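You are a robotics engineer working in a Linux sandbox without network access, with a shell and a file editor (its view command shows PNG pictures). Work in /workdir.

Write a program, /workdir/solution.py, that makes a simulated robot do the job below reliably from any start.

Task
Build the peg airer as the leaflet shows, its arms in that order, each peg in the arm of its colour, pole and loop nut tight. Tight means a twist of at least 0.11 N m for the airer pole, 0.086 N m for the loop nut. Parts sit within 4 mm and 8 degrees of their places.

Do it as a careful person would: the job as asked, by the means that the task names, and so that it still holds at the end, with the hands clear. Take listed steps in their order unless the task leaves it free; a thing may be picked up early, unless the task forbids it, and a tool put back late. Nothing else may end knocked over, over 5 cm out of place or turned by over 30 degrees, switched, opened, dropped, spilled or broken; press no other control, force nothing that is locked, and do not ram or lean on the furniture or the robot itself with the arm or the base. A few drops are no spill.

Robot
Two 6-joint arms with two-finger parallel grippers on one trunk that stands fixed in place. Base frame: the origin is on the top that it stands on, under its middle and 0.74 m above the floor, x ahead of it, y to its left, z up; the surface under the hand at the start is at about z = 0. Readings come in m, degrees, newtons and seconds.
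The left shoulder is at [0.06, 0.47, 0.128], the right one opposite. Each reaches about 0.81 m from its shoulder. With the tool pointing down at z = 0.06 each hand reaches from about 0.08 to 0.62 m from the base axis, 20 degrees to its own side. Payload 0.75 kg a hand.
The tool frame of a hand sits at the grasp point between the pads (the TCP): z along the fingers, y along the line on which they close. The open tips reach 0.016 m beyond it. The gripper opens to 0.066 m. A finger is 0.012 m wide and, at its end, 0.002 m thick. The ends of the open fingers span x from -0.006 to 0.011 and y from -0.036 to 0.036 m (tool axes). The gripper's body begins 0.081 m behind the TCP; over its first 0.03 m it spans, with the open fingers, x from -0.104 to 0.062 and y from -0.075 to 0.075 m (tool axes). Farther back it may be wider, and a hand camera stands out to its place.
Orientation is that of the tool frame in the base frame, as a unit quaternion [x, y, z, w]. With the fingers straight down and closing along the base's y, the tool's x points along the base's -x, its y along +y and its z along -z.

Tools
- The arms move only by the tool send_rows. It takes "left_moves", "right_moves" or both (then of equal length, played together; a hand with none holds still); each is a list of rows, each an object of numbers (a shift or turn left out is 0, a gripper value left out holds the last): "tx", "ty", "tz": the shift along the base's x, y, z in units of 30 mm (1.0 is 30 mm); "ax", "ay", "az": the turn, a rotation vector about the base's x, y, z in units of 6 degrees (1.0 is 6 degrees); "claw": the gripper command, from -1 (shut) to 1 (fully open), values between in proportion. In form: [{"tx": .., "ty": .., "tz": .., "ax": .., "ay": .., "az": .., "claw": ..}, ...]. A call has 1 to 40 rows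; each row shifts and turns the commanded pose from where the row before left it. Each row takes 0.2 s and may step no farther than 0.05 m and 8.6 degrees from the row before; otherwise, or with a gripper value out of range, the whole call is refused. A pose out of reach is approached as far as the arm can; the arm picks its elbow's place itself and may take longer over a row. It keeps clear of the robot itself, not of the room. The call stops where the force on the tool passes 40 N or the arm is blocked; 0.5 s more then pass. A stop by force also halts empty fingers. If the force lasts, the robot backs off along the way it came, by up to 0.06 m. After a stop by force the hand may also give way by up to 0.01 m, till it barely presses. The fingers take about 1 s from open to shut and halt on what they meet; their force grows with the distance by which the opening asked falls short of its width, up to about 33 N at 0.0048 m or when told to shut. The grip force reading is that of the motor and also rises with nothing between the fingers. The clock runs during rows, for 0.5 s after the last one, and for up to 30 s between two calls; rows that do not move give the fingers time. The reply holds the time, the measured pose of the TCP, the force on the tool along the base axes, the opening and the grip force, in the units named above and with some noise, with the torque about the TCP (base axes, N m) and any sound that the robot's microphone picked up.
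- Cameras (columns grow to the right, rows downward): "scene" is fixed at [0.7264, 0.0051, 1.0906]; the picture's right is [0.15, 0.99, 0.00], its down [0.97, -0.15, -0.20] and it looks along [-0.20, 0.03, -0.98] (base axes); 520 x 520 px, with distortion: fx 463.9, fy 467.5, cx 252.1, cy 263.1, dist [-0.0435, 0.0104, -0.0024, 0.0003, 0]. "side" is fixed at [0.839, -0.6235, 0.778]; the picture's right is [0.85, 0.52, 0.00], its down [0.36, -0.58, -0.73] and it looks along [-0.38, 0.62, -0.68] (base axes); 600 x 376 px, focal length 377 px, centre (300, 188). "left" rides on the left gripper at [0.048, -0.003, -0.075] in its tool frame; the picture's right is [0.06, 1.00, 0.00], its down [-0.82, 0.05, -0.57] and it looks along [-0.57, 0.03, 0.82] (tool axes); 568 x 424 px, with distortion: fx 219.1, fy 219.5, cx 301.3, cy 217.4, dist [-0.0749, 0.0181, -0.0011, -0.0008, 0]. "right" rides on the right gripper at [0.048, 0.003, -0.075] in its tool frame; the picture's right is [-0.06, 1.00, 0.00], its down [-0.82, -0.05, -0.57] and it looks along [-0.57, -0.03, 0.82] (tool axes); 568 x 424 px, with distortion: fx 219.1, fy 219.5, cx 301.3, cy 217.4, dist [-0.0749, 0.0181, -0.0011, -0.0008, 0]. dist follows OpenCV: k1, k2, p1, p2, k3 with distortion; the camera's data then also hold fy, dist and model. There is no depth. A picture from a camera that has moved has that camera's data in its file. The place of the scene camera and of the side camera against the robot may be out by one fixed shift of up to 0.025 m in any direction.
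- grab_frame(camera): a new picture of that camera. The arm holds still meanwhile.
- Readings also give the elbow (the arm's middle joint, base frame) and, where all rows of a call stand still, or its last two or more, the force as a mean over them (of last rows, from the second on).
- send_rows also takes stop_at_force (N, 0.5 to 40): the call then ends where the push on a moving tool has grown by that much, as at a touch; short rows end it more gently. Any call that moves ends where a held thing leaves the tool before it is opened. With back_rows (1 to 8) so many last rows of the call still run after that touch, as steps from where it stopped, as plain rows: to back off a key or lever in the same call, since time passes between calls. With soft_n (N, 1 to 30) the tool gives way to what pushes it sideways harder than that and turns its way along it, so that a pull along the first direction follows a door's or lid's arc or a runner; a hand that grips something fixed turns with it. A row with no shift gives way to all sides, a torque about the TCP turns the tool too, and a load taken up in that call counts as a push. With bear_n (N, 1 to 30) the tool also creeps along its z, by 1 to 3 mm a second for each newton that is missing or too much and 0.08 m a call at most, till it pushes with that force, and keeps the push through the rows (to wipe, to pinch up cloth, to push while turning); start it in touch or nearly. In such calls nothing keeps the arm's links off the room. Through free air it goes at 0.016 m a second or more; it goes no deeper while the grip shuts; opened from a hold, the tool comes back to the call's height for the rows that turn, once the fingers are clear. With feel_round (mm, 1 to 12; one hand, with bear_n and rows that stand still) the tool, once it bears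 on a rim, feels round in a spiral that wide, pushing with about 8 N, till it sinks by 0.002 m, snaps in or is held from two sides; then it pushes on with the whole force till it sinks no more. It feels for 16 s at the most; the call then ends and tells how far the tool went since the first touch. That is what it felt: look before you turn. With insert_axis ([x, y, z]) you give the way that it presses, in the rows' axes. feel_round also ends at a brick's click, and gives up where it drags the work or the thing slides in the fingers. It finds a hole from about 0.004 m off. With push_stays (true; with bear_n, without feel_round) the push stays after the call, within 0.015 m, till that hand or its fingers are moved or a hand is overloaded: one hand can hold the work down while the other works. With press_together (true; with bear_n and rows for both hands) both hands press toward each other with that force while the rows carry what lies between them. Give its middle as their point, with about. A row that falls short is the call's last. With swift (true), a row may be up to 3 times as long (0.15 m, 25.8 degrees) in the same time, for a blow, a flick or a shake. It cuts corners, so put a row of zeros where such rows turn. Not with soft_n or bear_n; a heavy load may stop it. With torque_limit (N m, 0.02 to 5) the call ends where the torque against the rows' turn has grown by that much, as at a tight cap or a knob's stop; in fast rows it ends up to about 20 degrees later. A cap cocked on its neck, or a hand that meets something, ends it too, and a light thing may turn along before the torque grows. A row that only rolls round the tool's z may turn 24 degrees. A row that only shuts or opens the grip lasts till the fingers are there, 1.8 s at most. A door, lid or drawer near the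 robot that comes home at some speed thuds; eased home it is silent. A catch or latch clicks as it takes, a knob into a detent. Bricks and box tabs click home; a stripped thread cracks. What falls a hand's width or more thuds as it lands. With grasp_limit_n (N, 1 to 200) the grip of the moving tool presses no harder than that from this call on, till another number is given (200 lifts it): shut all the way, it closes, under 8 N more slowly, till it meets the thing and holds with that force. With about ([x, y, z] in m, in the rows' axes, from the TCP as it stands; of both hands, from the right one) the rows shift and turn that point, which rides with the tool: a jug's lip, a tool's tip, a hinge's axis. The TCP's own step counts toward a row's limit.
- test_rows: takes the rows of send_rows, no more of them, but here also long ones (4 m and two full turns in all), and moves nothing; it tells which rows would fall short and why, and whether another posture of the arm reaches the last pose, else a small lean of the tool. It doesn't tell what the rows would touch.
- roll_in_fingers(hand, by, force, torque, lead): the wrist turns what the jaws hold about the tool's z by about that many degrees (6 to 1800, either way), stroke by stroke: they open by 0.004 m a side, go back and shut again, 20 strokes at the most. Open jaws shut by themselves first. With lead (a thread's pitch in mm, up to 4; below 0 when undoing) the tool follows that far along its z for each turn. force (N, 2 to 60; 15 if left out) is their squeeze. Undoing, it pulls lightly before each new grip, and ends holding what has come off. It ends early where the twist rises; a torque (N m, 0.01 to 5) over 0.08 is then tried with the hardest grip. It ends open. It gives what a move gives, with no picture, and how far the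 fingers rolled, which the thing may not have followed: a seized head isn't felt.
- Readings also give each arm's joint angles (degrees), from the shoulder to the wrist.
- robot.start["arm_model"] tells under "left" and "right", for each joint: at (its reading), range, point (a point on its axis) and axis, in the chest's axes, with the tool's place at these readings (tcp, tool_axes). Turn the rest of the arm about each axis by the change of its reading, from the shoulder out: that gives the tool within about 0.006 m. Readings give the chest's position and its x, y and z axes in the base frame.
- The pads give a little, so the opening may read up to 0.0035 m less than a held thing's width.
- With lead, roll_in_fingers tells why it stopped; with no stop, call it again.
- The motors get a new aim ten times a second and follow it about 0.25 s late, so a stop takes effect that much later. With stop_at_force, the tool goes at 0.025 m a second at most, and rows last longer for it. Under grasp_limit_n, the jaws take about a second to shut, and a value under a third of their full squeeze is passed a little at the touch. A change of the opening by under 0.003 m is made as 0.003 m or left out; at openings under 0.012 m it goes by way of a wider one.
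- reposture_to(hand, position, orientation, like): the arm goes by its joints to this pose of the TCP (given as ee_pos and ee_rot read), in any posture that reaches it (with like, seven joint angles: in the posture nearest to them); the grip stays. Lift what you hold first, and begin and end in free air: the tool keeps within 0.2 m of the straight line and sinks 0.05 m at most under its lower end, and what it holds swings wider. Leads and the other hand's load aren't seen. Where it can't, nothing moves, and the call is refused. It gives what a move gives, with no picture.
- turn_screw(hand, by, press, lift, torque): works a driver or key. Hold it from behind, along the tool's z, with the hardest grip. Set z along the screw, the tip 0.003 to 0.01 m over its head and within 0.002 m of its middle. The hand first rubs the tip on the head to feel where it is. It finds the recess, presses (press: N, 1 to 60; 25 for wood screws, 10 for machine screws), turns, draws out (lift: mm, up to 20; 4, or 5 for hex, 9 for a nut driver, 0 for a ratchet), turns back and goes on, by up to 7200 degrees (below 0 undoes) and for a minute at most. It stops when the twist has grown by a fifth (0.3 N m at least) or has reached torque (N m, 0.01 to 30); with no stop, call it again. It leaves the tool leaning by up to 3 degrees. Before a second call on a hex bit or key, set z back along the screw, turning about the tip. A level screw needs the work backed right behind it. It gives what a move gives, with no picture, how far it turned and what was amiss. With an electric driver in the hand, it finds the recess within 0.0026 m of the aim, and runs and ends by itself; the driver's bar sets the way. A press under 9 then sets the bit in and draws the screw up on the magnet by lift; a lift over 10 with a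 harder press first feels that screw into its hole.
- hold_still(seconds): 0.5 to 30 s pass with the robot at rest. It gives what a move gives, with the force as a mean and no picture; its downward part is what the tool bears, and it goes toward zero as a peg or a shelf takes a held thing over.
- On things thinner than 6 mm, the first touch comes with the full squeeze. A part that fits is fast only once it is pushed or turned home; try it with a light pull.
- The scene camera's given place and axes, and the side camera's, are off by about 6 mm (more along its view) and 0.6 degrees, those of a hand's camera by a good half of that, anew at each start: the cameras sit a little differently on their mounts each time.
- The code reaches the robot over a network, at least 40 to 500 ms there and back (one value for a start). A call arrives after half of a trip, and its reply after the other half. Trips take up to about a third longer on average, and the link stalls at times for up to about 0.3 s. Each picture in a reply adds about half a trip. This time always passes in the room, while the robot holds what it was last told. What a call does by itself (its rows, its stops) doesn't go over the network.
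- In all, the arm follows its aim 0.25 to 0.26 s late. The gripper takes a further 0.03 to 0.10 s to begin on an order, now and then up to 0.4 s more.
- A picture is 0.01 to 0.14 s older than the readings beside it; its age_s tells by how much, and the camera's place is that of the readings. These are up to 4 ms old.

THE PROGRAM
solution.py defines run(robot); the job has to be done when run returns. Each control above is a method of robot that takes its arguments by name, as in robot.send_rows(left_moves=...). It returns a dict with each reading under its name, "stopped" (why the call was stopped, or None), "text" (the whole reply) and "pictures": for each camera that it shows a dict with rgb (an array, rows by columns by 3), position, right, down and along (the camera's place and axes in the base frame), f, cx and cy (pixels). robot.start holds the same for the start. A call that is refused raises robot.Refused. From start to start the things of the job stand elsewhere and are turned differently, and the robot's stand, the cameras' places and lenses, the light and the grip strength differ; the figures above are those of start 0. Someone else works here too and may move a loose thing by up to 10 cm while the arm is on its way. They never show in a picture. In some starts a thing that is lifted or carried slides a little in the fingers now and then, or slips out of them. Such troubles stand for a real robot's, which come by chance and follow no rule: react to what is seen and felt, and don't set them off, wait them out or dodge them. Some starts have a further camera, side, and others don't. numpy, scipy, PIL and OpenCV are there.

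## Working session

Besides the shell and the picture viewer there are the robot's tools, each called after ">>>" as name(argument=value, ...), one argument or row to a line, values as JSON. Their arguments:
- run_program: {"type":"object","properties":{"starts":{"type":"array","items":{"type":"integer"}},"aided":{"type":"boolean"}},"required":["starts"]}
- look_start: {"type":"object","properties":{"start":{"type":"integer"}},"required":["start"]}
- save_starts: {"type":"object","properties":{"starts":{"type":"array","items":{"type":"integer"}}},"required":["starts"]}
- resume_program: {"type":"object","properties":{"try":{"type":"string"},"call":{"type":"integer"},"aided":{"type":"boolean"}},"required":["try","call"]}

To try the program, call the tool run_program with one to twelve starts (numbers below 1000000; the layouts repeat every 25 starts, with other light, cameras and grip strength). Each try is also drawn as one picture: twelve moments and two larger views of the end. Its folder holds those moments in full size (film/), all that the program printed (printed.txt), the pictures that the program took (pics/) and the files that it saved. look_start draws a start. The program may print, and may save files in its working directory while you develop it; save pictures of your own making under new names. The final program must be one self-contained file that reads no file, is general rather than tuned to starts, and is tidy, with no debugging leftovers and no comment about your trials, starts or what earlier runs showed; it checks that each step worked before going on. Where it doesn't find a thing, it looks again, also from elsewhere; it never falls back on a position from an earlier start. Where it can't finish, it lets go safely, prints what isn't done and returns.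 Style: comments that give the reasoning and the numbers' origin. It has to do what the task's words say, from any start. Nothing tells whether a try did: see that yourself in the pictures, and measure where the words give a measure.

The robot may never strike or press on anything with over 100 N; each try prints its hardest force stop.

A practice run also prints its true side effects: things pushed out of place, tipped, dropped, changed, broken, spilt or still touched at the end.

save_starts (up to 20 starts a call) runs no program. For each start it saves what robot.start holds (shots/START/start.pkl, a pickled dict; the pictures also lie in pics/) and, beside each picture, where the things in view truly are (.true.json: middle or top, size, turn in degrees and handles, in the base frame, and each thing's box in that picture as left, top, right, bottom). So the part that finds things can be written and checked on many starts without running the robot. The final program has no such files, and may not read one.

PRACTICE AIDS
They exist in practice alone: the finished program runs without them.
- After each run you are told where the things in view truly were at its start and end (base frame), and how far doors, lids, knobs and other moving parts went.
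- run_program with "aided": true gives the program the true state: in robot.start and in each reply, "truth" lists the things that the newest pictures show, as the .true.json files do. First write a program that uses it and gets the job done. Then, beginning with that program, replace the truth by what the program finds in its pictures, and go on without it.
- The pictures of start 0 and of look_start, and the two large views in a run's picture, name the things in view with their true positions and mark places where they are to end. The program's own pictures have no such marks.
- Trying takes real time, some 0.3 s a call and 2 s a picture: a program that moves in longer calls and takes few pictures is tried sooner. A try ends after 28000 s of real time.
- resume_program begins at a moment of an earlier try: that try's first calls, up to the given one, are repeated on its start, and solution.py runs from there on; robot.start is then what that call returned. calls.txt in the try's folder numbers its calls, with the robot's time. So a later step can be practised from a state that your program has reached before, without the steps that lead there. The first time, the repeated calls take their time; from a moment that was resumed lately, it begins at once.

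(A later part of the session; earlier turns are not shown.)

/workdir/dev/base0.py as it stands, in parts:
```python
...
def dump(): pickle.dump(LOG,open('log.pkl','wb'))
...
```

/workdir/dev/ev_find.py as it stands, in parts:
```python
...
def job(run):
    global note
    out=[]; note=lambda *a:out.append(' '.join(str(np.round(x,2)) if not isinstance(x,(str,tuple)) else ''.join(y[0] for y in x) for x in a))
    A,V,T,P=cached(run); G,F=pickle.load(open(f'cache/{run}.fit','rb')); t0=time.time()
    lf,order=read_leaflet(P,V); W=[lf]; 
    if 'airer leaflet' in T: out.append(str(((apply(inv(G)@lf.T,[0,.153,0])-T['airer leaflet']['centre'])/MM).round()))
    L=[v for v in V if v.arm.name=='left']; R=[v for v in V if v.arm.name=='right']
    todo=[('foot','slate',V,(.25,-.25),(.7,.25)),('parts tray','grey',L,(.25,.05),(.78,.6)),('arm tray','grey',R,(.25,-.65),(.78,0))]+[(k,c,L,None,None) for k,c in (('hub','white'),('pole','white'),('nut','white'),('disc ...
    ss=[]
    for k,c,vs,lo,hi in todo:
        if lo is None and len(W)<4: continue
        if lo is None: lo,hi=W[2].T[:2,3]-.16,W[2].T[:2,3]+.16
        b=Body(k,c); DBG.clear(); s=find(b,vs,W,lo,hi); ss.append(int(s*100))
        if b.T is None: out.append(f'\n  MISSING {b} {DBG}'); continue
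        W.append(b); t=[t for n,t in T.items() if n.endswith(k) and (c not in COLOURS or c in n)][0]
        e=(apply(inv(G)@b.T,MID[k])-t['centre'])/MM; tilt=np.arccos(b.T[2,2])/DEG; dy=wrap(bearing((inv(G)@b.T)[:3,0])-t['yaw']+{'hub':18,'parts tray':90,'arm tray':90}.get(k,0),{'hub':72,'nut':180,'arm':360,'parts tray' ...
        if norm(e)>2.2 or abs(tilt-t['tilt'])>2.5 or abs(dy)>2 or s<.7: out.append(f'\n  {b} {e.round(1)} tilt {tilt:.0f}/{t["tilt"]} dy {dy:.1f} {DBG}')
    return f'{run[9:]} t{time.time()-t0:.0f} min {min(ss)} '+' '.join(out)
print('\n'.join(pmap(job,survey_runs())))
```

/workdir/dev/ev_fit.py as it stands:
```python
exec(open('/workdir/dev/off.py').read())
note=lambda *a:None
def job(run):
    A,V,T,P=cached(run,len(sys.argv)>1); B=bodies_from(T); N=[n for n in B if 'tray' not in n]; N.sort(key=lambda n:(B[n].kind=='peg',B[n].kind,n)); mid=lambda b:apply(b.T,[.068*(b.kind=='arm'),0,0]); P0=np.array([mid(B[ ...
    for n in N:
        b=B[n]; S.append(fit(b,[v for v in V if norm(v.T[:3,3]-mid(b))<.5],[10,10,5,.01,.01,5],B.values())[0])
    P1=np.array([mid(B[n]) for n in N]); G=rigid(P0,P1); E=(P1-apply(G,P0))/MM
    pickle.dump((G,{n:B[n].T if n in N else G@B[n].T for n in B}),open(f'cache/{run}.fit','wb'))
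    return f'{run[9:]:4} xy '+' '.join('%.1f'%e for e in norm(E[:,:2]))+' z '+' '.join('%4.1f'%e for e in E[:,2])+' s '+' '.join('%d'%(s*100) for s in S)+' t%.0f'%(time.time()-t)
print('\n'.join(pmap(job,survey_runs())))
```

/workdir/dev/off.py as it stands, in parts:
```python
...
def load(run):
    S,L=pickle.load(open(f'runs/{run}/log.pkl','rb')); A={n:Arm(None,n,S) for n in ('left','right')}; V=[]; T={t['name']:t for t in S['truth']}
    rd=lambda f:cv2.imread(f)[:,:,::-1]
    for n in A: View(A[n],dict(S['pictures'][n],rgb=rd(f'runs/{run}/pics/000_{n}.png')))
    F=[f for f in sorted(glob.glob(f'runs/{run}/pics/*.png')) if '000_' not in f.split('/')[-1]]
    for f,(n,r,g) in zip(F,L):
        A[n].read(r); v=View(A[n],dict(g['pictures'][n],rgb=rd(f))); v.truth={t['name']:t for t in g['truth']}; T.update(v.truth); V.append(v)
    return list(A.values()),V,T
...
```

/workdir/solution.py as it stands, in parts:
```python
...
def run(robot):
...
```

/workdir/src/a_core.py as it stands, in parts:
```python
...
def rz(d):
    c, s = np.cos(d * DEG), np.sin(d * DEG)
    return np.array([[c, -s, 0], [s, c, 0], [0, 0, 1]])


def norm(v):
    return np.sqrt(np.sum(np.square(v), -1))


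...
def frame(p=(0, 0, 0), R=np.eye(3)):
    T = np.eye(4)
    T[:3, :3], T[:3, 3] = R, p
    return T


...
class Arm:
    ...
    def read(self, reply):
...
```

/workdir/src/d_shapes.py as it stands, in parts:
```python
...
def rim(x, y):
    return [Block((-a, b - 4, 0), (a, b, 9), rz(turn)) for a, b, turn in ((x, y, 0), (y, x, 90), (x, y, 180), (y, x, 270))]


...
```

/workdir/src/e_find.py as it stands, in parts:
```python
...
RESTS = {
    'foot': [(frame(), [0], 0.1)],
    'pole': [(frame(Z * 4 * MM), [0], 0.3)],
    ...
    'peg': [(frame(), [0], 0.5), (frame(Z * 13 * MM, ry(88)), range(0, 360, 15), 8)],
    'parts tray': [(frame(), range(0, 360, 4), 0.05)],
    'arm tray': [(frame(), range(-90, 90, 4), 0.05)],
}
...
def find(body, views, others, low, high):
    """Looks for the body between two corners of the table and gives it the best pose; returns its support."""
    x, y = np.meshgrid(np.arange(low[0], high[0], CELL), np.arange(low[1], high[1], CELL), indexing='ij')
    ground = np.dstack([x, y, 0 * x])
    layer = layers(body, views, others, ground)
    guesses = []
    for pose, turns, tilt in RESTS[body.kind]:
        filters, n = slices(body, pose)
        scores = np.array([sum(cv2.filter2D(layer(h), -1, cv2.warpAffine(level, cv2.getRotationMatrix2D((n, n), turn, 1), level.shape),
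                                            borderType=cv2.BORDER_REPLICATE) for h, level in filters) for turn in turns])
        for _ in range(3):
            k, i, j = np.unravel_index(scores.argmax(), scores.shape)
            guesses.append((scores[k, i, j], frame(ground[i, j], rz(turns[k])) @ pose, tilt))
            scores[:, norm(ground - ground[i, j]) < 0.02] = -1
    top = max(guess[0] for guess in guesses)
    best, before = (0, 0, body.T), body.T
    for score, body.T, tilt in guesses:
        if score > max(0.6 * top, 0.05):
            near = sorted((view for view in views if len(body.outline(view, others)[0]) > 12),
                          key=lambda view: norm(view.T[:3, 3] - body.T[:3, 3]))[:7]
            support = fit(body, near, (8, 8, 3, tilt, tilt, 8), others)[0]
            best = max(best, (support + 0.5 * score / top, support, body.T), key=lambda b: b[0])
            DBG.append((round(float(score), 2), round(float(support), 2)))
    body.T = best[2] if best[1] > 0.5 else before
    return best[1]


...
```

View /workdir/runs/026_start0/film.png

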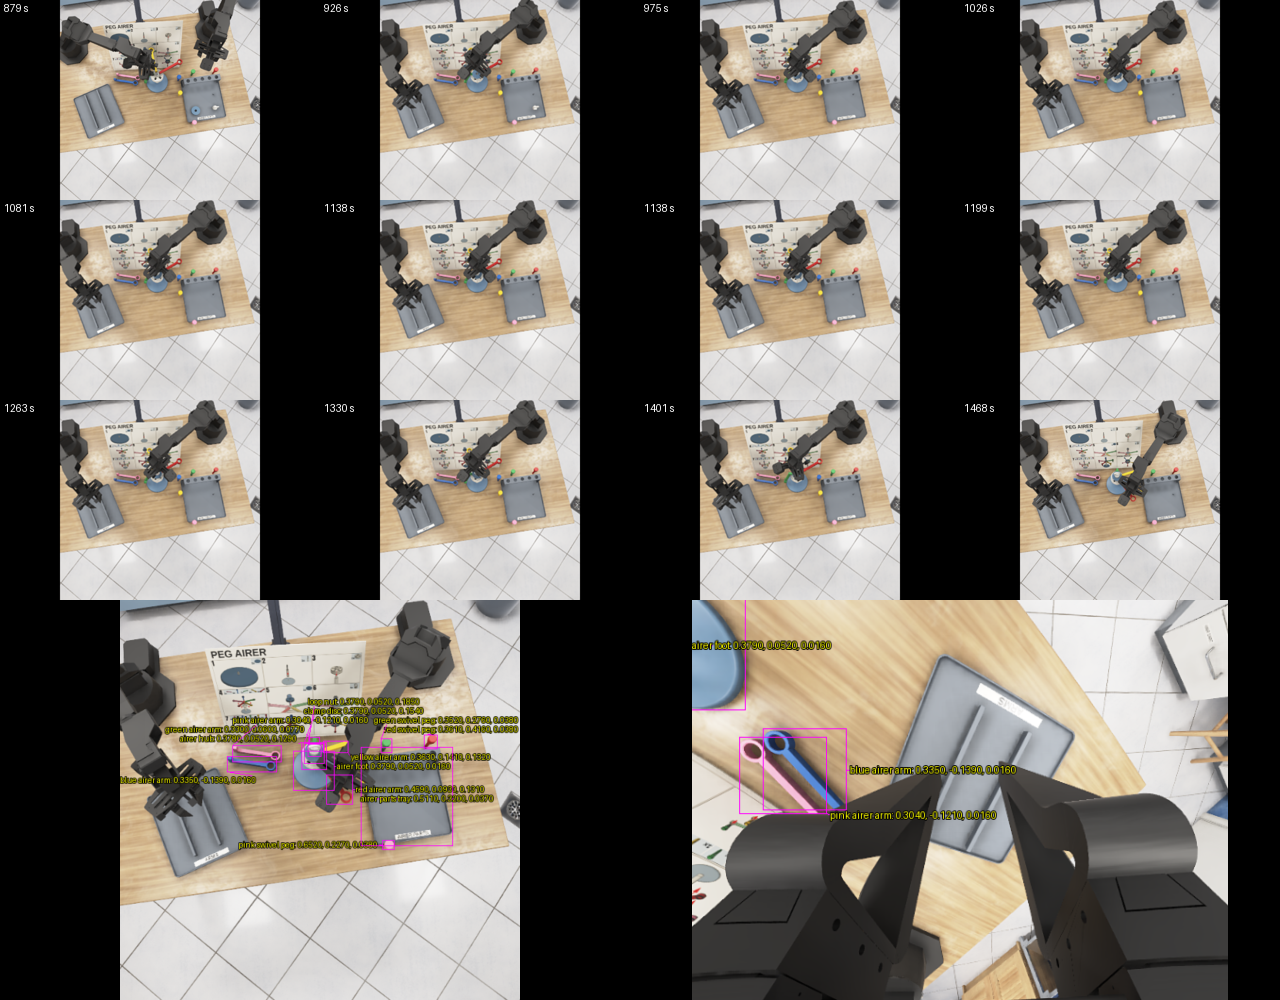

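>>> run_program(
  starts=[101,104,105,112,115,116,118,119,120,122],
  aided=true,
)

```text
start 101: the program ran to its end; ended at 99 s after 50 calls; force stops 0; side effects: none; picture: runs/029_start101/film.png
truly, at the start (base frame, m): airer foot middle [0.456, 0.003, 0.016], turned 65.0 degrees; airer hub middle [0.54, 0.257, 0.023], turned 95.0 degrees; red airer arm middle [0.567, -0.337, 0.022], turned 89.0 degrees; red swivel peg middle [0.322, 0.393, 0.038], turned -179.0 degrees; yellow airer arm middle [0.432, -0.335, 0.022], turned 89.0 degrees; yellow swivel peg middle [0.521, 0.186, 0.038], turned 119.0 degrees; green airer arm middle [0.522, -0.336, 0.022], turned 89.0 degrees; green swivel peg middle [0.584, 0.141, 0.038], turned -178.0 degrees; blue airer arm middle [0.387, -0.334, 0.022], turned 89.0 degrees; blue swivel peg middle [0.461, 0.142, 0.038], turned 73.0 degrees; pink airer arm middle [0.477, -0.335, 0.022], turned 89.0 degrees; pink swivel peg middle [0.408, 0.443, 0.038], turned -105.0 degrees; clamp disc middle [0.622, 0.265, 0.01], turned 95.0 degrees; airer pole middle [0.525, 0.386, 0.08], turned 95.0 degrees; loop nut middle [0.611, 0.384, 0.029], turned 95.0 degrees; airer leaflet middle [0.222, 0.049, 0.133], turned 95.0 degrees
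truly, at the end (base frame, m): airer foot middle [0.456, 0.003, 0.016], turned 65.0 degrees; airer hub middle [0.54, 0.257, 0.023], turned 95.0 degrees; red airer arm middle [0.567, -0.337, 0.022], turned 89.0 degrees; red swivel peg middle [0.322, 0.393, 0.038], turned -179.0 degrees; yellow airer arm middle [0.432, -0.335, 0.022], turned 89.0 degrees; yellow swivel peg middle [0.521, 0.186, 0.038], turned 119.0 degrees; green airer arm middle [0.522, -0.336, 0.022], turned 89.0 degrees; green swivel peg middle [0.584, 0.141, 0.038], turned -178.0 degrees; blue airer arm middle [0.387, -0.334, 0.022], turned 89.0 degrees; blue swivel peg middle [0.461, 0.142, 0.038], turned 73.0 degrees; pink airer arm middle [0.477, -0.335, 0.022], turned 89.0 degrees; pink swivel peg middle [0.408, 0.443, 0.038], turned -105.0 degrees; clamp disc middle [0.622, 0.265, 0.01], turned 95.0 degrees; airer pole middle [0.525, 0.386, 0.08], turned 95.0 degrees; loop nut middle [0.611, 0.384, 0.029], turned 95.0 degrees; airer arm tray middle [0.489, -0.339, 0.012], turned 89.0 degrees
98.4

start 104: the program ran to its end; ended at 103 s after 50 calls; force stops 0; side effects: none; picture: runs/029_start104/film.png
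truly, at the start (base frame, m): airer foot middle [0.444, -0.008, 0.016], turned 110.0 degrees; airer hub middle [0.498, 0.26, 0.023], turned 90.0 degrees; red airer arm middle [0.606, -0.344, 0.022], turned 102.0 degrees; red swivel peg middle [0.477, 0.163, 0.038], turned 125.0 degrees; yellow airer arm middle [0.474, -0.373, 0.022], turned 102.0 degrees; yellow swivel peg middle [0.67, 0.169, 0.038], turned -108.0 degrees; green airer arm middle [0.562, -0.354, 0.022], turned 102.0 degrees; green swivel peg middle [0.354, 0.374, 0.038], turned -65.0 degrees; blue airer arm middle [0.43, -0.383, 0.022], turned 102.0 degrees; blue swivel peg middle [0.665, 0.097, 0.038], turned -144.0 degrees; pink airer arm middle [0.518, -0.363, 0.022], turned 102.0 degrees; pink swivel peg middle [0.36, 0.277, 0.038], turned 159.0 degrees; clamp disc middle [0.58, 0.26, 0.01], turned 90.0 degrees; airer pole middle [0.495, 0.39, 0.08], turned 90.0 degrees; loop nut middle [0.58, 0.38, 0.029], turned 90.0 degrees; airer leaflet middle [0.183, 0.018, 0.133], turned 90.0 degrees
truly, at the end (base frame, m): airer foot middle [0.444, -0.008, 0.016], turned 110.0 degrees; airer hub middle [0.498, 0.26, 0.023], turned 90.0 degrees; red airer arm middle [0.606, -0.344, 0.022], turned 102.0 degrees; red swivel peg middle [0.477, 0.163, 0.038], turned 125.0 degrees; yellow airer arm middle [0.474, -0.373, 0.022], turned 102.0 degrees; yellow swivel peg middle [0.67, 0.169, 0.038], turned -108.0 degrees; green airer arm middle [0.562, -0.354, 0.022], turned 102.0 degrees; green swivel peg middle [0.354, 0.374, 0.038], turned -65.0 degrees; blue airer arm middle [0.43, -0.383, 0.022], turned 102.0 degrees; blue swivel peg middle [0.665, 0.097, 0.038], turned -144.0 degrees; pink airer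 arm middle [0.518, -0.363, 0.022], turned 102.0 degrees; pink swivel peg middle [0.36, 0.277, 0.038], turned 159.0 degrees; clamp disc middle [0.58, 0.26, 0.01], turned 90.0 degrees; airer pole middle [0.495, 0.39, 0.08], turned 90.0 degrees; loop nut middle [0.58, 0.38, 0.029], turned 90.0 degrees; airer parts tray middle [0.51, 0.32, 0.037], turned 90.0 degrees
102.3

start 105: the program ran to its end; ended at 91 s after 50 calls; force stops 0; side effects: none; picture: runs/029_start105/film.png
truly, at the start (base frame, m): airer foot middle [0.459, 0.034, 0.016], turned 72.0 degrees; airer hub middle [0.525, 0.248, 0.023], turned 86.0 degrees; red airer arm middle [0.547, -0.373, 0.022], turned 82.0 degrees; red swivel peg middle [0.342, 0.16, 0.038], turned 0.0 degrees; yellow airer arm middle [0.413, -0.354, 0.022], turned 82.0 degrees; yellow swivel peg middle [0.347, 0.241, 0.038], turned 43.0 degrees; green airer arm middle [0.502, -0.367, 0.022], turned 82.0 degrees; green swivel peg middle [0.536, 0.436, 0.038], turned -81.0 degrees; blue airer arm middle [0.368, -0.348, 0.022], turned 82.0 degrees; blue swivel peg middle [0.482, 0.184, 0.038], turned -3.0 degrees; pink airer arm middle [0.457, -0.36, 0.022], turned 82.0 degrees; pink swivel peg middle [0.434, 0.474, 0.038], turned -73.0 degrees; clamp disc middle [0.607, 0.243, 0.01], turned 86.0 degrees; airer pole middle [0.531, 0.378, 0.08], turned 86.0 degrees; loop nut middle [0.615, 0.362, 0.029], turned 86.0 degrees; airer leaflet middle [0.19, 0.011, 0.133], turned 90.0 degrees
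truly, at the end (base frame, m): airer foot middle [0.459, 0.034, 0.016], turned 72.0 degrees; airer hub middle [0.525, 0.248, 0.023], turned 86.0 degrees; red airer arm middle [0.547, -0.373, 0.022], turned 82.0 degrees; red swivel peg middle [0.342, 0.16, 0.038], turned 0.0 degrees; yellow airer arm middle [0.413, -0.354, 0.022], turned 82.0 degrees; yellow swivel peg middle [0.347, 0.241, 0.038], turned 43.0 degrees; green airer arm middle [0.502, -0.367, 0.022], turned 82.0 degrees; green swivel peg middle [0.536, 0.436, 0.038], turned -81.0 degrees; blue airer arm middle [0.368, -0.348, 0.022], turned 82.0 degrees; blue swivel peg middle [0.482, 0.184, 0.038], turned -3.0 degrees; pink airer arm middle [0.457, -0.36, 0.022], turned 82.0 degrees; pink swivel peg middle [0.434, 0.474, 0.038], turned -73.0 degrees; clamp disc middle [0.607, 0.243, 0.01], turned 86.0 degrees; airer pole middle [0.531, 0.378, 0.08], turned 86.0 degrees; loop nut middle [0.615, 0.362, 0.029], turned 86.0 degrees; airer arm tray middle [0.469, -0.366, 0.012], turned 82.0 degrees
90.5

start 112: the program ran to its end; ended at 102 s after 50 calls; force stops 0; side effects: none; picture: runs/029_start112/film.png
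truly, at the start (base frame, m): airer foot middle [0.475, 0.002, 0.016], turned 98.0 degrees; airer hub middle [0.498, 0.26, 0.023], turned 90.0 degrees; red airer arm middle [0.582, -0.32, 0.022], turned 82.0 degrees; red swivel peg middle [0.63, 0.185, 0.038], turned 67.0 degrees; yellow airer arm middle [0.448, -0.301, 0.022], turned 82.0 degrees; yellow swivel peg middle [0.579, 0.472, 0.038], turned -60.0 degrees; green airer arm middle [0.537, -0.314, 0.022], turned 82.0 degrees; green swivel peg middle [0.445, 0.17, 0.038], turned 105.0 degrees; blue airer arm middle [0.404, -0.294, 0.022], turned 82.0 degrees; blue swivel peg middle [0.415, 0.479, 0.038], turned 98.0 degrees; pink airer arm middle [0.493, -0.307, 0.022], turned 82.0 degrees; pink swivel peg middle [0.581, 0.173, 0.038], turned -150.0 degrees; clamp disc middle [0.58, 0.26, 0.01], turned 90.0 degrees; airer pole middle [0.495, 0.39, 0.08], turned 90.0 degrees; loop nut middle [0.58, 0.38, 0.029], turned 90.0 degrees; airer leaflet middle [0.176, 0.02, 0.133], turned 89.0 degrees
truly, at the end (base frame, m): airer foot middle [0.475, 0.002, 0.016], turned 98.0 degrees; airer hub middle [0.498, 0.26, 0.023], turned 90.0 degrees; red airer arm middle [0.582, -0.32, 0.022], turned 82.0 degrees; red swivel peg middle [0.63, 0.185, 0.038], turned 67.0 degrees; yellow airer arm middle [0.448, -0.301, 0.022], turned 82.0 degrees; yellow swivel peg middle [0.579, 0.472, 0.038], turned -60.0 degrees; green airer arm middle [0.537, -0.314, 0.022], turned 82.0 degrees; green swivel peg middle [0.445, 0.17, 0.038], turned 105.0 degrees; blue airer arm middle [0.404, -0.294, 0.022], turned 82.0 degrees; blue swivel peg middle [0.415, 0.479, 0.038], turned 98.0 degrees; pink airer arm middle [0.493, -0.307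, 0.022], turned 82.0 degrees; pink swivel peg middle [0.581, 0.173, 0.038], turned -150.0 degrees; clamp disc middle [0.58, 0.26, 0.01], turned 90.0 degrees; airer pole middle [0.495, 0.39, 0.08], turned 90.0 degrees; loop nut middle [0.58, 0.38, 0.029], turned 90.0 degrees; airer parts tray middle [0.51, 0.32, 0.037], turned 90.0 degrees
101.8

start 115: the program ran to its end; ended at 91 s after 50 calls; force stops 0; side effects: none; picture: runs/029_start115/film.png
truly, at the start (base frame, m): airer foot middle [0.477, -0.049, 0.016], turned 67.0 degrees; airer hub middle [0.53, 0.203, 0.023], turned 95.0 degrees; red airer arm middle [0.582, -0.37, 0.022], turned 100.0 degrees; red swivel peg middle [0.49, 0.444, 0.038], turned -127.0 degrees; yellow airer arm middle [0.449, -0.394, 0.022], turned 100.0 degrees; yellow swivel peg middle [0.356, 0.198, 0.038], turned -171.0 degrees; green airer arm middle [0.538, -0.378, 0.022], turned 100.0 degrees; green swivel peg middle [0.683, 0.345, 0.038], turned -45.0 degrees; blue airer arm middle [0.405, -0.402, 0.022], turned 100.0 degrees; blue swivel peg middle [0.333, 0.346, 0.038], turned -136.0 degrees; pink airer arm middle [0.494, -0.386, 0.022], turned 100.0 degrees; pink swivel peg middle [0.326, 0.403, 0.038], turned 9.0 degrees; clamp disc middle [0.611, 0.21, 0.01], turned 95.0 degrees; airer pole middle [0.515, 0.332, 0.08], turned 95.0 degrees; loop nut middle [0.601, 0.33, 0.029], turned 95.0 degrees; airer leaflet middle [0.193, -0.031, 0.133], turned 90.0 degrees
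truly, at the end (base frame, m): airer foot middle [0.477, -0.049, 0.016], turned 67.0 degrees; airer hub middle [0.53, 0.203, 0.023], turned 95.0 degrees; red airer arm middle [0.582, -0.37, 0.022], turned 100.0 degrees; red swivel peg middle [0.49, 0.444, 0.038], turned -127.0 degrees; yellow airer arm middle [0.449, -0.394, 0.022], turned 100.0 degrees; yellow swivel peg middle [0.356, 0.198, 0.038], turned -171.0 degrees; green airer arm middle [0.538, -0.378, 0.022], turned 100.0 degrees; green swivel peg middle [0.683, 0.345, 0.038], turned -45.0 degrees; blue airer arm middle [0.405, -0.402, 0.022], turned 100.0 degrees; blue swivel peg middle [0.333, 0.346, 0.038], turned -136.0 degrees; pink airer arm middle [0.494, -0.386, 0.022], turned 100.0 degrees; pink swivel peg middle [0.326, 0.403, 0.038], turned 9.0 degrees; clamp disc middle [0.611, 0.21, 0.01], turned 95.0 degrees; airer pole middle [0.515, 0.332, 0.08], turned 95.0 degrees; loop nut middle [0.601, 0.33, 0.029], turned 95.0 degrees; airer arm tray middle [0.506, -0.387, 0.012], turned 100.0 degrees
90.3

start 116: the program ran to its end; ended at 87 s after 50 calls; force stops 0; side effects: none; picture: runs/029_start116/film.png
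truly, at the start (base frame, m): airer foot middle [0.492, 0.029, 0.016], turned 120.0 degrees; airer hub middle [0.498, 0.26, 0.023], turned 90.0 degrees; red airer arm middle [0.576, -0.33, 0.022], turned 77.0 degrees; red swivel peg middle [0.364, 0.233, 0.038], turned -15.0 degrees; yellow airer arm middle [0.444, -0.3, 0.022], turned 77.0 degrees; yellow swivel peg middle [0.328, 0.456, 0.038], turned 47.0 degrees; green airer arm middle [0.532, -0.32, 0.022], turned 77.0 degrees; green swivel peg middle [0.654, 0.39, 0.016], turned 61.0 degrees; blue airer arm middle [0.4, -0.291, 0.022], turned 77.0 degrees; blue swivel peg middle [0.354, 0.298, 0.038], turned 57.0 degrees; pink airer arm middle [0.488, -0.31, 0.022], turned 77.0 degrees; pink swivel peg middle [0.597, 0.464, 0.038], turned 151.0 degrees; clamp disc middle [0.58, 0.26, 0.01], turned 90.0 degrees; airer pole middle [0.495, 0.39, 0.08], turned 90.0 degrees; loop nut middle [0.58, 0.38, 0.029], turned 90.0 degrees; airer leaflet middle [0.18, 0.029, 0.133], turned 92.0 degrees
truly, at the end (base frame, m): airer foot middle [0.492, 0.029, 0.016], turned 120.0 degrees; airer hub middle [0.498, 0.26, 0.023], turned 90.0 degrees; red airer arm middle [0.576, -0.33, 0.022], turned 77.0 degrees; red swivel peg middle [0.364, 0.233, 0.038], turned -15.0 degrees; yellow airer arm middle [0.444, -0.3, 0.022], turned 77.0 degrees; yellow swivel peg middle [0.328, 0.456, 0.038], turned 47.0 degrees; green airer arm middle [0.532, -0.32, 0.022], turned 77.0 degrees; green swivel peg middle [0.654, 0.39, 0.016], turned 61.0 degrees; blue airer arm middle [0.4, -0.291, 0.022], turned 77.0 degrees; blue swivel peg middle [0.354, 0.298, 0.038], turned 57.0 degrees; pink airer arm middle [0.488, -0.31, 0.022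], turned 77.0 degrees; pink swivel peg middle [0.597, 0.464, 0.038], turned 151.0 degrees; clamp disc middle [0.58, 0.26, 0.01], turned 90.0 degrees; airer pole middle [0.495, 0.39, 0.08], turned 90.0 degrees; loop nut middle [0.58, 0.38, 0.029], turned 90.0 degrees; airer parts tray middle [0.51, 0.32, 0.037], turned 90.0 degrees
86.9

start 118: the program ran to its end; ended at 92 s after 50 calls; force stops 0; side effects: none; picture: runs/029_start118/film.png
truly, at the start (base frame, m): airer foot middle [0.445, 0.028, 0.016], turned 104.0 degrees; airer hub middle [0.512, 0.248, 0.023], turned 94.0 degrees; red airer arm middle [0.583, -0.302, 0.022], turned 103.0 degrees; red swivel peg middle [0.327, 0.371, 0.038], turned -64.0 degrees; yellow airer arm middle [0.451, -0.332, 0.022], turned 103.0 degrees; yellow swivel peg middle [0.372, 0.238, 0.038], turned -116.0 degrees; green airer arm middle [0.539, -0.312, 0.022], turned 103.0 degrees; green swivel peg middle [0.658, 0.401, 0.038], turned 170.0 degrees; blue airer arm middle [0.407, -0.343, 0.022], turned 103.0 degrees; blue swivel peg middle [0.537, 0.482, 0.038], turned -116.0 degrees; pink airer arm middle [0.495, -0.322, 0.022], turned 103.0 degrees; pink swivel peg middle [0.628, 0.447, 0.038], turned 51.0 degrees; clamp disc middle [0.594, 0.254, 0.01], turned 94.0 degrees; airer pole middle [0.5, 0.378, 0.08], turned 94.0 degrees; loop nut middle [0.586, 0.374, 0.029], turned 94.0 degrees; airer leaflet middle [0.161, -0.027, 0.133], turned 91.0 degrees
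truly, at the end (base frame, m): airer foot middle [0.445, 0.028, 0.016], turned 104.0 degrees; airer hub middle [0.512, 0.248, 0.023], turned 94.0 degrees; red airer arm middle [0.583, -0.302, 0.022], turned 103.0 degrees; red swivel peg middle [0.327, 0.371, 0.038], turned -64.0 degrees; yellow airer arm middle [0.451, -0.332, 0.022], turned 103.0 degrees; yellow swivel peg middle [0.372, 0.238, 0.038], turned -116.0 degrees; green airer arm middle [0.539, -0.312, 0.022], turned 103.0 degrees; green swivel peg middle [0.658, 0.401, 0.038], turned 170.0 degrees; blue airer arm middle [0.407, -0.343, 0.022], turned 103.0 degrees; blue swivel peg middle [0.537, 0.482, 0.038], turned -116.0 degrees; pink airer arm middle [0.495, -0.322, 0.022], turned 103.0 degrees; pink swivel peg middle [0.628, 0.447, 0.038], turned 51.0 degrees; clamp disc middle [0.594, 0.254, 0.01], turned 94.0 degrees; airer pole middle [0.5, 0.378, 0.08], turned 94.0 degrees; loop nut middle [0.586, 0.374, 0.029], turned 94.0 degrees; airer arm tray middle [0.508, -0.323, 0.012], turned 103.0 degrees
91.7

start 119: the program ran to its end; ended at 107 s after 50 calls; force stops 0; side effects: none; picture: runs/029_start119/film.png
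truly, at the start (base frame, m): airer foot middle [0.462, 0.025, 0.016], turned 111.0 degrees; airer hub middle [0.498, 0.31, 0.023], turned 90.0 degrees; red airer arm middle [0.577, -0.218, 0.022], turned 91.0 degrees; red swivel peg middle [0.483, 0.198, 0.038], turned 33.0 degrees; yellow airer arm middle [0.442, -0.219, 0.022], turned 91.0 degrees; yellow swivel peg middle [0.658, 0.301, 0.038], turned -16.0 degrees; green airer arm middle [0.532, -0.218, 0.022], turned 91.0 degrees; green swivel peg middle [0.558, 0.507, 0.038], turned 31.0 degrees; blue airer arm middle [0.397, -0.22, 0.022], turned 91.0 degrees; blue swivel peg middle [0.671, 0.24, 0.038], turned -104.0 degrees; pink airer arm middle [0.487, -0.219, 0.022], turned 91.0 degrees; pink swivel peg middle [0.339, 0.422, 0.038], turned 88.0 degrees; clamp disc middle [0.58, 0.31, 0.01], turned 90.0 degrees; airer pole middle [0.495, 0.44, 0.08], turned 90.0 degrees; loop nut middle [0.58, 0.43, 0.029], turned 90.0 degrees; airer leaflet middle [0.226, 0.059, 0.133], turned 86.0 degrees
truly, at the end (base frame, m): airer foot middle [0.462, 0.025, 0.016], turned 111.0 degrees; airer hub middle [0.498, 0.31, 0.023], turned 90.0 degrees; red airer arm middle [0.577, -0.218, 0.022], turned 91.0 degrees; red swivel peg middle [0.483, 0.198, 0.038], turned 33.0 degrees; yellow airer arm middle [0.442, -0.219, 0.022], turned 91.0 degrees; yellow swivel peg middle [0.658, 0.301, 0.038], turned -16.0 degrees; green airer arm middle [0.532, -0.218, 0.022], turned 91.0 degrees; green swivel peg middle [0.558, 0.507, 0.038], turned 31.0 degrees; blue airer arm middle [0.397, -0.22, 0.022], turned 91.0 degrees; blue swivel peg middle [0.671, 0.24, 0.038], turned -104.0 degrees; pink airer arm middle [0.487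, -0.219, 0.022], turned 91.0 degrees; pink swivel peg middle [0.339, 0.422, 0.038], turned 88.0 degrees; clamp disc middle [0.58, 0.31, 0.01], turned 90.0 degrees; airer pole middle [0.495, 0.44, 0.08], turned 90.0 degrees; loop nut middle [0.58, 0.43, 0.029], turned 90.0 degrees; airer parts tray middle [0.51, 0.37, 0.037], turned 90.0 degrees
106.1

start 120: the program ran to its end; ended at 97 s after 50 calls; force stops 0; side effects: none; picture: runs/029_start120/film.png
truly, at the start (base frame, m): airer foot middle [0.477, -0.079, 0.016], turned 72.0 degrees; airer hub middle [0.498, 0.21, 0.023], turned 90.0 degrees; red airer arm middle [0.582, -0.335, 0.022], turned 85.0 degrees; red swivel peg middle [0.537, 0.119, 0.038], turned 164.0 degrees; yellow airer arm middle [0.448, -0.324, 0.022], turned 85.0 degrees; yellow swivel peg middle [0.617, 0.256, 0.013], turned -174.0 degrees; green airer arm middle [0.537, -0.331, 0.022], turned 85.0 degrees; green swivel peg middle [0.348, 0.345, 0.038], turned 155.0 degrees; blue airer arm middle [0.403, -0.32, 0.022], turned 85.0 degrees; blue swivel peg middle [0.371, 0.41, 0.038], turned 90.0 degrees; pink airer arm middle [0.493, -0.328, 0.022], turned 85.0 degrees; pink swivel peg middle [0.635, 0.413, 0.038], turned -67.0 degrees; clamp disc middle [0.58, 0.21, 0.01], turned 90.0 degrees; airer pole middle [0.495, 0.34, 0.08], turned 90.0 degrees; loop nut middle [0.58, 0.33, 0.029], turned 90.0 degrees; airer leaflet middle [0.187, -0.062, 0.133], turned 90.0 degrees
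truly, at the end (base frame, m): airer foot middle [0.477, -0.079, 0.016], turned 72.0 degrees; airer hub middle [0.498, 0.21, 0.023], turned 90.0 degrees; red airer arm middle [0.582, -0.335, 0.022], turned 85.0 degrees; red swivel peg middle [0.537, 0.119, 0.038], turned 164.0 degrees; yellow airer arm middle [0.448, -0.324, 0.022], turned 85.0 degrees; yellow swivel peg middle [0.617, 0.256, 0.013], turned -174.0 degrees; green airer arm middle [0.537, -0.331, 0.022], turned 85.0 degrees; green swivel peg middle [0.348, 0.345, 0.038], turned 155.0 degrees; blue airer arm middle [0.403, -0.32, 0.022], turned 85.0 degrees; blue swivel peg middle [0.371, 0.41, 0.038], turned 90.0 degrees; pink airer arm middle [0.493, -0.328, 0.022], turned 85.0 degrees; pink swivel peg middle [0.635, 0.413, 0.038], turned -67.0 degrees; clamp disc middle [0.58, 0.21, 0.01], turned 90.0 degrees; airer pole middle [0.495, 0.34, 0.08], turned 90.0 degrees; loop nut middle [0.58, 0.33, 0.029], turned 90.0 degrees; airer arm tray middle [0.504, -0.332, 0.012], turned 85.0 degrees
96.3

start 122: the program ran to its end; ended at 98 s after 50 calls; force stops 0; side effects: none; picture: runs/029_start122/film.png
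truly, at the start (base frame, m): airer foot middle [0.488, -0.021, 0.016], turned 67.0 degrees; airer hub middle [0.51, 0.249, 0.023], turned 84.0 degrees; red airer arm middle [0.575, -0.352, 0.022], turned 82.0 degrees; red swivel peg middle [0.373, 0.237, 0.038], turned -74.0 degrees; yellow airer arm middle [0.441, -0.333, 0.022], turned 82.0 degrees; yellow swivel peg middle [0.377, 0.341, 0.038], turned -44.0 degrees; green airer arm middle [0.53, -0.346, 0.022], turned 82.0 degrees; green swivel peg middle [0.343, 0.174, 0.038], turned 52.0 degrees; blue airer arm middle [0.396, -0.327, 0.022], turned 82.0 degrees; blue swivel peg middle [0.558, 0.437, 0.038], turned 120.0 degrees; pink airer arm middle [0.485, -0.34, 0.022], turned 82.0 degrees; pink swivel peg middle [0.593, 0.172, 0.016], turned -36.0 degrees; clamp disc middle [0.592, 0.241, 0.01], turned 84.0 degrees; airer pole middle [0.52, 0.379, 0.08], turned 84.0 degrees; loop nut middle [0.604, 0.36, 0.029], turned 84.0 degrees; airer leaflet middle [0.177, 0.03, 0.133], turned 95.0 degrees
truly, at the end (base frame, m): airer foot middle [0.488, -0.021, 0.016], turned 67.0 degrees; airer hub middle [0.51, 0.249, 0.023], turned 84.0 degrees; red airer arm middle [0.575, -0.352, 0.022], turned 82.0 degrees; red swivel peg middle [0.373, 0.237, 0.038], turned -74.0 degrees; yellow airer arm middle [0.441, -0.333, 0.022], turned 82.0 degrees; yellow swivel peg middle [0.377, 0.341, 0.038], turned -44.0 degrees; green airer arm middle [0.53, -0.346, 0.022], turned 82.0 degrees; green swivel peg middle [0.343, 0.174, 0.038], turned 52.0 degrees; blue airer arm middle [0.396, -0.327, 0.022], turned 82.0 degrees; blue swivel peg middle [0.558, 0.437, 0.038], turned 120.0 degrees; pink airer arm middle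 [0.485, -0.34, 0.022], turned 82.0 degrees; pink swivel peg middle [0.593, 0.172, 0.016], turned -36.0 degrees; clamp disc middle [0.592, 0.241, 0.01], turned 84.0 degrees; airer pole middle [0.52, 0.379, 0.08], turned 84.0 degrees; loop nut middle [0.604, 0.36, 0.029], turned 84.0 degrees; airer arm tray middle [0.497, -0.345, 0.012], turned 82.0 degrees
97.4
```

```bash
cd /workdir && python3 -c "
import pickle,numpy as np
np.set_printoptions(precision=2,suppress=True,linewidth=220)
L=np.array(pickle.load(open('runs/019_start0/log.pkl','rb')))
print(np.c_[L[:,0],L[:,1]-L[:,0],L[:,2],L[:,5]*1e3,L[:,6]*1e3][52:78].T)
"; grep '^\[' runs/026_start0/printed.txt | tail -3; sed -n '/^def run/,$p' runs/017_start0/solution.py; sed -n '/^def run/,$p' runs/016_start0/solution.py
```

```text
[[-111.69  -95.39  -79.92  -63.6   -47.82  -31.84  -15.41    0.17   16.     32.2    48.56   64.38   80.18   96.1   111.69  127.    142.88  159.29 -144.9  -128.61 -112.5   -97.02  -80.82  -64.72  -48.91  -33.13]
 [   0.67    0.37    0.9     0.58    0.8     0.82    0.39    0.81    0.98    0.78    0.42    0.6     0.8     0.89    1.29    1.99    2.1     1.69    1.94    1.65    1.54    2.05    1.85    1.76    1.95    2.17]
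 [   0.02    0.01    0.05    0.01    0.04    0.05    0.03    0.05    0.05    0.09    0.05    0.07   -0.02    0.09    0.2     0.36    0.39    0.27    0.44    0.36    0.35    0.38    0.32    0.29    0.36    0.41]
 [ 109.77  109.74  109.68  109.63  109.56  109.28  109.13  109.22  109.22  109.21  109.03  108.9   108.8   108.86  108.68  108.67  108.73  108.84  111.45  111.59  111.54  111.34  111.35  111.32  111.24  111.06]
 [  20.7    20.7    20.7    20.7    20.7    20.7    20.7    20.7    20.7    20.7    20.7    20.7    20.7    20.7    20.7    20.7    20.7    20.7    20.7    20.7    20.7    20.7    20.7    20.7    20.7    20.7 ]]
[0.02, 0.03, 0.06, 0.04, 0.01, 0.01, 0.05, 0.01, 0.05, 0.08, 0.07, 0.03, 0.06, 0.02, 0.09, 0.03, 0.04, 0.02]
[0.01, 0.11, 0.02, 0.04, 0.06, 0.06, 0.07, 0.04, 0.07, 0.12, 0.14, 0.14, 0.23, 0.26, 0.32, 0.37, 0.36, 0.41]
[0.46, 0.33, 0.25, 0.36, 0.48, 0.6, 0.61, 0.73, 0.68, 0.51, 0.71, 0.69, 0.69, 0.78, 0.66, 0.63, 0.72, 0.73]
def run(robot):
    L,R=arms(robot,(0,0)); say(L)
    for k in range(9): L.sink(0.002); say(L,'down')
    truth(robot,'right',['pole'])
    for k in range(3):
        L.steer([L.aim+np.eye(6)[5]*50],1); say(L,'turn')
    truth(robot,'right',['pole'])
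    for k in range(3):
        L.read(robot.roll_in_fingers(hand='left',by=720,lead=1.25,torque=0.15)); say(L,'roll'); print(L.reply['text'].split('clock')[0])
        truth(robot,'right',['pole','foot'])
def run(robot):
    L,R=arms(robot)
    goto(L,at(L,[0.42,0.35,0.26]))
    T=at(R,[0.453,-0.029,0.037],22,heading=45); T=shifted(T,-0.011*T[:3,2]*[1,1,0])
    R.jaws(0.02)
    goto(R,shifted(T,[0,0,0.12])); R.line(shifted(T,[0,0,0.02])); R.line(T,0.005); R.settle(T,height=3*MM)
    R.jaws(0); say(R,'stud'); R.sink(-0.008)
    for k in range(1,4):
        U=shifted(T,np.array([0.365-0.453,0.06+0.029,0])*k/3); q=R.joints(U); R.steer([R.aim+(q-R.goal)*i/6 for i in range(1,7)]); R.goal=q; say(R); truth(robot,'side',['foot'])
    R.jaws(0.03); R.line(shifted(U,[0,0,0.05]),0.02); goto(R,at(R,[0.38,-0.1,0.15],22)); F=truth(robot,'side',['foot'])['airer foot']['centre']; R.jaws(1)
    T=at(L,[0.495,0.39,0.092]); L.jaws(0.05)
    goto(L,shifted(T,[0,0,0.13])); L.line(T,0.008); L.settle(T)
    L.jaws(0); say(L,'pole')
    L.sink(-0.025,4); say(L)
    L.line(shifted(T,[0,0,0.11])); say(L); truth(robot,'left',['pole'])
    U=at(L,[F[0],F[1],0.088+0.038])
    goto(L,shifted(U,[0,0,0.07])); L.line(U,0.008); L.settle(U,(0,0,0.088),0.6*MM); say(L)
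    goto(R,at(R,[0.35,-0.03,0.05],35,0,75)); truth(robot,'right',['pole','foot'])
    for k in range(8): L.sink(0.002); say(L,'down')
    truth(robot,'right',['pole','foot'])
    for k in range(6):
        L.steer([L.aim+np.eye(6)[5]*25],1); say(L,'turn')
    truth(robot,'right',['pole','foot'])
    for k in range(3):
        L.read(robot.roll_in_fingers(hand='left',by=720,lead=1.25,torque=0.15)); say(L,'roll'); print(L.reply['text'].split('clock')[0])
        truth(robot,'right',['pole','foot'])
```

```bash
cd /workdir && python3 - <<'E'
import re
s=open('src/e_find.py').read()
s=s.replace("""    'parts tray': [(frame(), range(0, 360, 4), 0.05)],
    'arm tray': [(frame(), range(-90, 90, 4), 0.05)],""","""    'parts tray': [(frame(), range(-90, 90, 5), 0), (frame(), range(90, 270, 5), 0)],
    'arm tray': [(frame(), range(-90, 90, 5), 0)],""")
s=s.replace("'foot': [(frame(), [0], 0.1)]","'foot': [(frame(), [0], 0)]")
s=s.replace("(8, 8, 3, tilt, tilt, 8)","(8, 8, 3 if tilt else 0, tilt, tilt, 8)")
open('src/e_find.py','w').write(s)
s=open('src/d_shapes.py').read()
s=s.replace("(a, b, 9), rz(turn))","(a, b, 7), rz(turn))")
open('src/d_shapes.py','w').write(s)
s=open('dev/ev_find.py').read()
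s=s.replace("    return f'{run[9:]} t","    pickle.dump([(b.kind,b.colour,b.T) for b in W],open(f'cache/{run}.world','wb'))\n    return f'{run[9:]} t")
s=s.replace("or s<.7:","or s<.6:").replace("norm(e)>2.2","norm(e)>2.8")
open('dev/ev_find.py','w').write(s)
E
python3 dev/ev_fit.py | grep -E '^(101|104|105|112|115|116|118|119|120|122)' | cut -c1-170
```

```text
101  xy 0.3 0.4 0.2 0.4 0.5 0.6 0.7 0.5 0.5 0.0 0.4 0.4 0.2 0.3 0.2 z -0.2  0.5  0.6  0.5  0.7  0.3 -0.5 -0.3  0.6  0.8 -1.0 -0.9 -1.3 -0.6 -0.4 s 90 87 84 84 89 88 86 96
104  xy 1.5 1.3 0.6 0.7 1.0 0.7 0.3 0.6 0.8 0.8 0.2 0.6 0.6 0.6 0.8 z -0.0  0.4  1.0  1.3  0.9  1.2 -0.9 -0.8  0.0  0.8 -1.1 -2.3 -1.4 -1.6 -0.9 s 86 87 90 87 91 77 87 96
105  xy 0.9 0.6 0.4 0.6 0.3 0.5 0.1 0.0 0.4 0.2 0.8 0.1 0.4 0.4 0.8 z  0.5  0.9  0.9  0.7  1.0  0.8 -0.2 -0.5  0.8  0.8 -1.2 -0.0 -0.7 -0.7 -1.0 s 89 85 85 86 86 85 88 96
112  xy 0.6 1.7 1.0 1.2 1.4 0.5 0.4 0.5 0.8 0.7 0.7 0.9 0.4 0.4 0.7 z  0.5  0.9  1.6  0.1  0.9  1.4 -0.5 -0.2  0.3  0.1 -2.1 -1.1 -0.6 -1.4 -0.9 s 87 91 59 95 86 80 79 96
115  xy 0.9 0.7 0.9 0.6 0.8 0.7 0.6 0.5 0.7 0.3 0.5 0.4 0.5 0.4 0.5 z  0.0  0.4  0.9  1.1  0.7  0.6 -0.7 -0.2  0.4  0.5 -1.1 -1.3 -1.1 -0.9 -0.2 s 88 86 92 87 88 87 88 96
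116  xy 1.2 1.1 0.8 1.3 0.5 0.7 0.4 0.7 0.7 0.6 0.7 0.7 0.5 0.5 z  0.4  0.6  0.8  0.3  0.7 -0.1 -0.7 -0.8  0.0 -0.3 -1.7 -1.6 -0.8 -1.3 s 88 83 85 86 86 85 83 97 89 96 82
118  xy 0.4 0.3 0.5 0.4 0.7 0.2 0.1 0.5 0.4 0.2 0.5 0.4 0.3 0.2 0.3 z  0.9  0.9  1.2  1.2  1.4  1.4 -0.5  0.1  0.6  0.7 -0.7 -1.2 -0.7 -0.4 -0.1 s 88 87 89 89 87 83 84 98
119  xy 0.9 0.7 1.0 1.0 0.4 0.4 0.1 0.5 0.5 0.5 0.2 0.6 0.7 0.5 0.2 z -0.0  0.4  0.6  0.3  0.6  0.8 -0.7 -0.4  0.7  0.4 -1.3 -0.7 -1.3 -0.7 -1.2 s 90 88 89 90 89 85 85 96
120  xy 0.4 0.5 1.0 0.5 0.7 0.3 0.2 0.4 0.3 0.3 0.2 0.4 0.1 0.6 z -0.2  0.1  0.4  0.2  0.4  0.7 -0.4 -0.2  0.2  0.1 -1.3 -1.1 -1.4 -0.9 s 89 88 90 86 87 86 85 96 86 96 78
122  xy 0.5 1.0 1.1 0.8 0.3 0.5 0.5 0.5 0.2 0.7 0.3 0.4 0.8 0.7 z -0.0  0.4  0.6  0.3  0.7  1.1 -0.6  0.1  1.0  0.9 -0.5 -0.5 -0.3 -0.2 s 86 86 89 86 86 83 85 97 87 96 91
```

```bash
cd /workdir && python3 dev/ev_find.py | sed 's/\[ *-\?[0-9. -]*\] rygbp/ ok/' | cut -c1-170
```

```text
0 t27 min 70 leaflet 0.9 15  ok [24. -2. -1.]
25 t29 min 70 leaflet 0.9 15  ok [24. -2. -0.]
101 t25 min 67 leaflet 0.88 15  ok [23.  3. -1.]
102 t27 min 71 leaflet 0.89 15  ok [23. -1. -0.]
103 t23 min 70 leaflet 0.9 15  ok [22.  0. -0.] 
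  red peg [ 0.5 -0.3  0.1] tilt 86/89 dy -0.0 [(0.63, 0.84), (0.49, 0.4), (0.47, 0.28)]
104 t25 min 67 leaflet 0.9 14  ok [23.  0. -1.]
105 t24 min 67 leaflet 0.89 16  ok [23.  2. -1.]
106 t24 min 69 leaflet 0.9 16  ok [24.  2. -0.]
107 t18 min 73 leaflet 0.9 16  ok [24.  0. -0.]
108 t18 min 68 leaflet 0.89 15  ok [23.  3. -0.] 
  blue peg [-0.3 -1.1  2.8] tilt 85/82 dy -0.0 [(0.7, 0.89), (0.51, 0.44), (0.51, 0.25)]
109 t18 min 71 leaflet 0.89 15  ok [23.  0. -0.] 
  green peg [ 0.2 -0.5  0.1] tilt 86/83 dy 0.0 [(0.65, 0.87), (0.47, 0.34), (0.46, 0.45)]
110 t18 min 68 leaflet 0.89 15  ok [23.  1. -1.]
111 t18 min 72 leaflet 0.9 16  ok [23.  3. -0.] 
  pink peg [0.5 0.2 1. ] tilt 87/82 dy -0.0 [(0.64, 0.72), (0.5, 0.29), (0.49, 0.41)]
112 t19 min 64 leaflet 0.9 16  ok [24.  0. -0.]
113 t19 min 69 leaflet 0.89 15  ok [23.  1. -0.]
114 t18 min 70 leaflet 0.89 15  ok [23. -1. -0.] 
  yellow peg [-0.1  0.5  2.2] tilt 89/83 dy -0.0 [(0.65, 0.83), (0.55, 0.61), (0.47, 0.32)]
115 t17 min 68 leaflet 0.89 15  ok [23.  1. -0.]
116 t18 min 71 leaflet 0.9 15  ok [24.  0. -0.]
117 t18 min 67 leaflet 0.9 14  ok [22.  4. -1.]
118 t17 min 66 leaflet 0.9 15  ok [23.  2. -0.]
119 t17 min 71 leaflet 0.89 15  ok [23. -0. -1.]
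120 t18 min 69 leaflet 0.89 15  ok [24.  0. -0.]
121 t18 min 73 leaflet 0.88 15  ok [24.  1. -0.]
122 t17 min 72 leaflet 0.89 16  ok [23.  4. -1.]
123 t18 min 71 leaflet 0.88 16  ok [23. -1. -0.]
124 t18 min 57 leaflet 0.89 15  ok [23.  4. -0.] 
  pink arm [-0.5  0.9  1.1] tilt 0/0 dy 0.3 [(0.44, 0.57), (0.4, 0.22), (0.39, 0.28)] 
  blue peg [0.2 0.3 1.9] tilt 81/77 dy 0.0 [(0.59, 0.86), (0.46, 0.87), (0.44, 0.27)]
```

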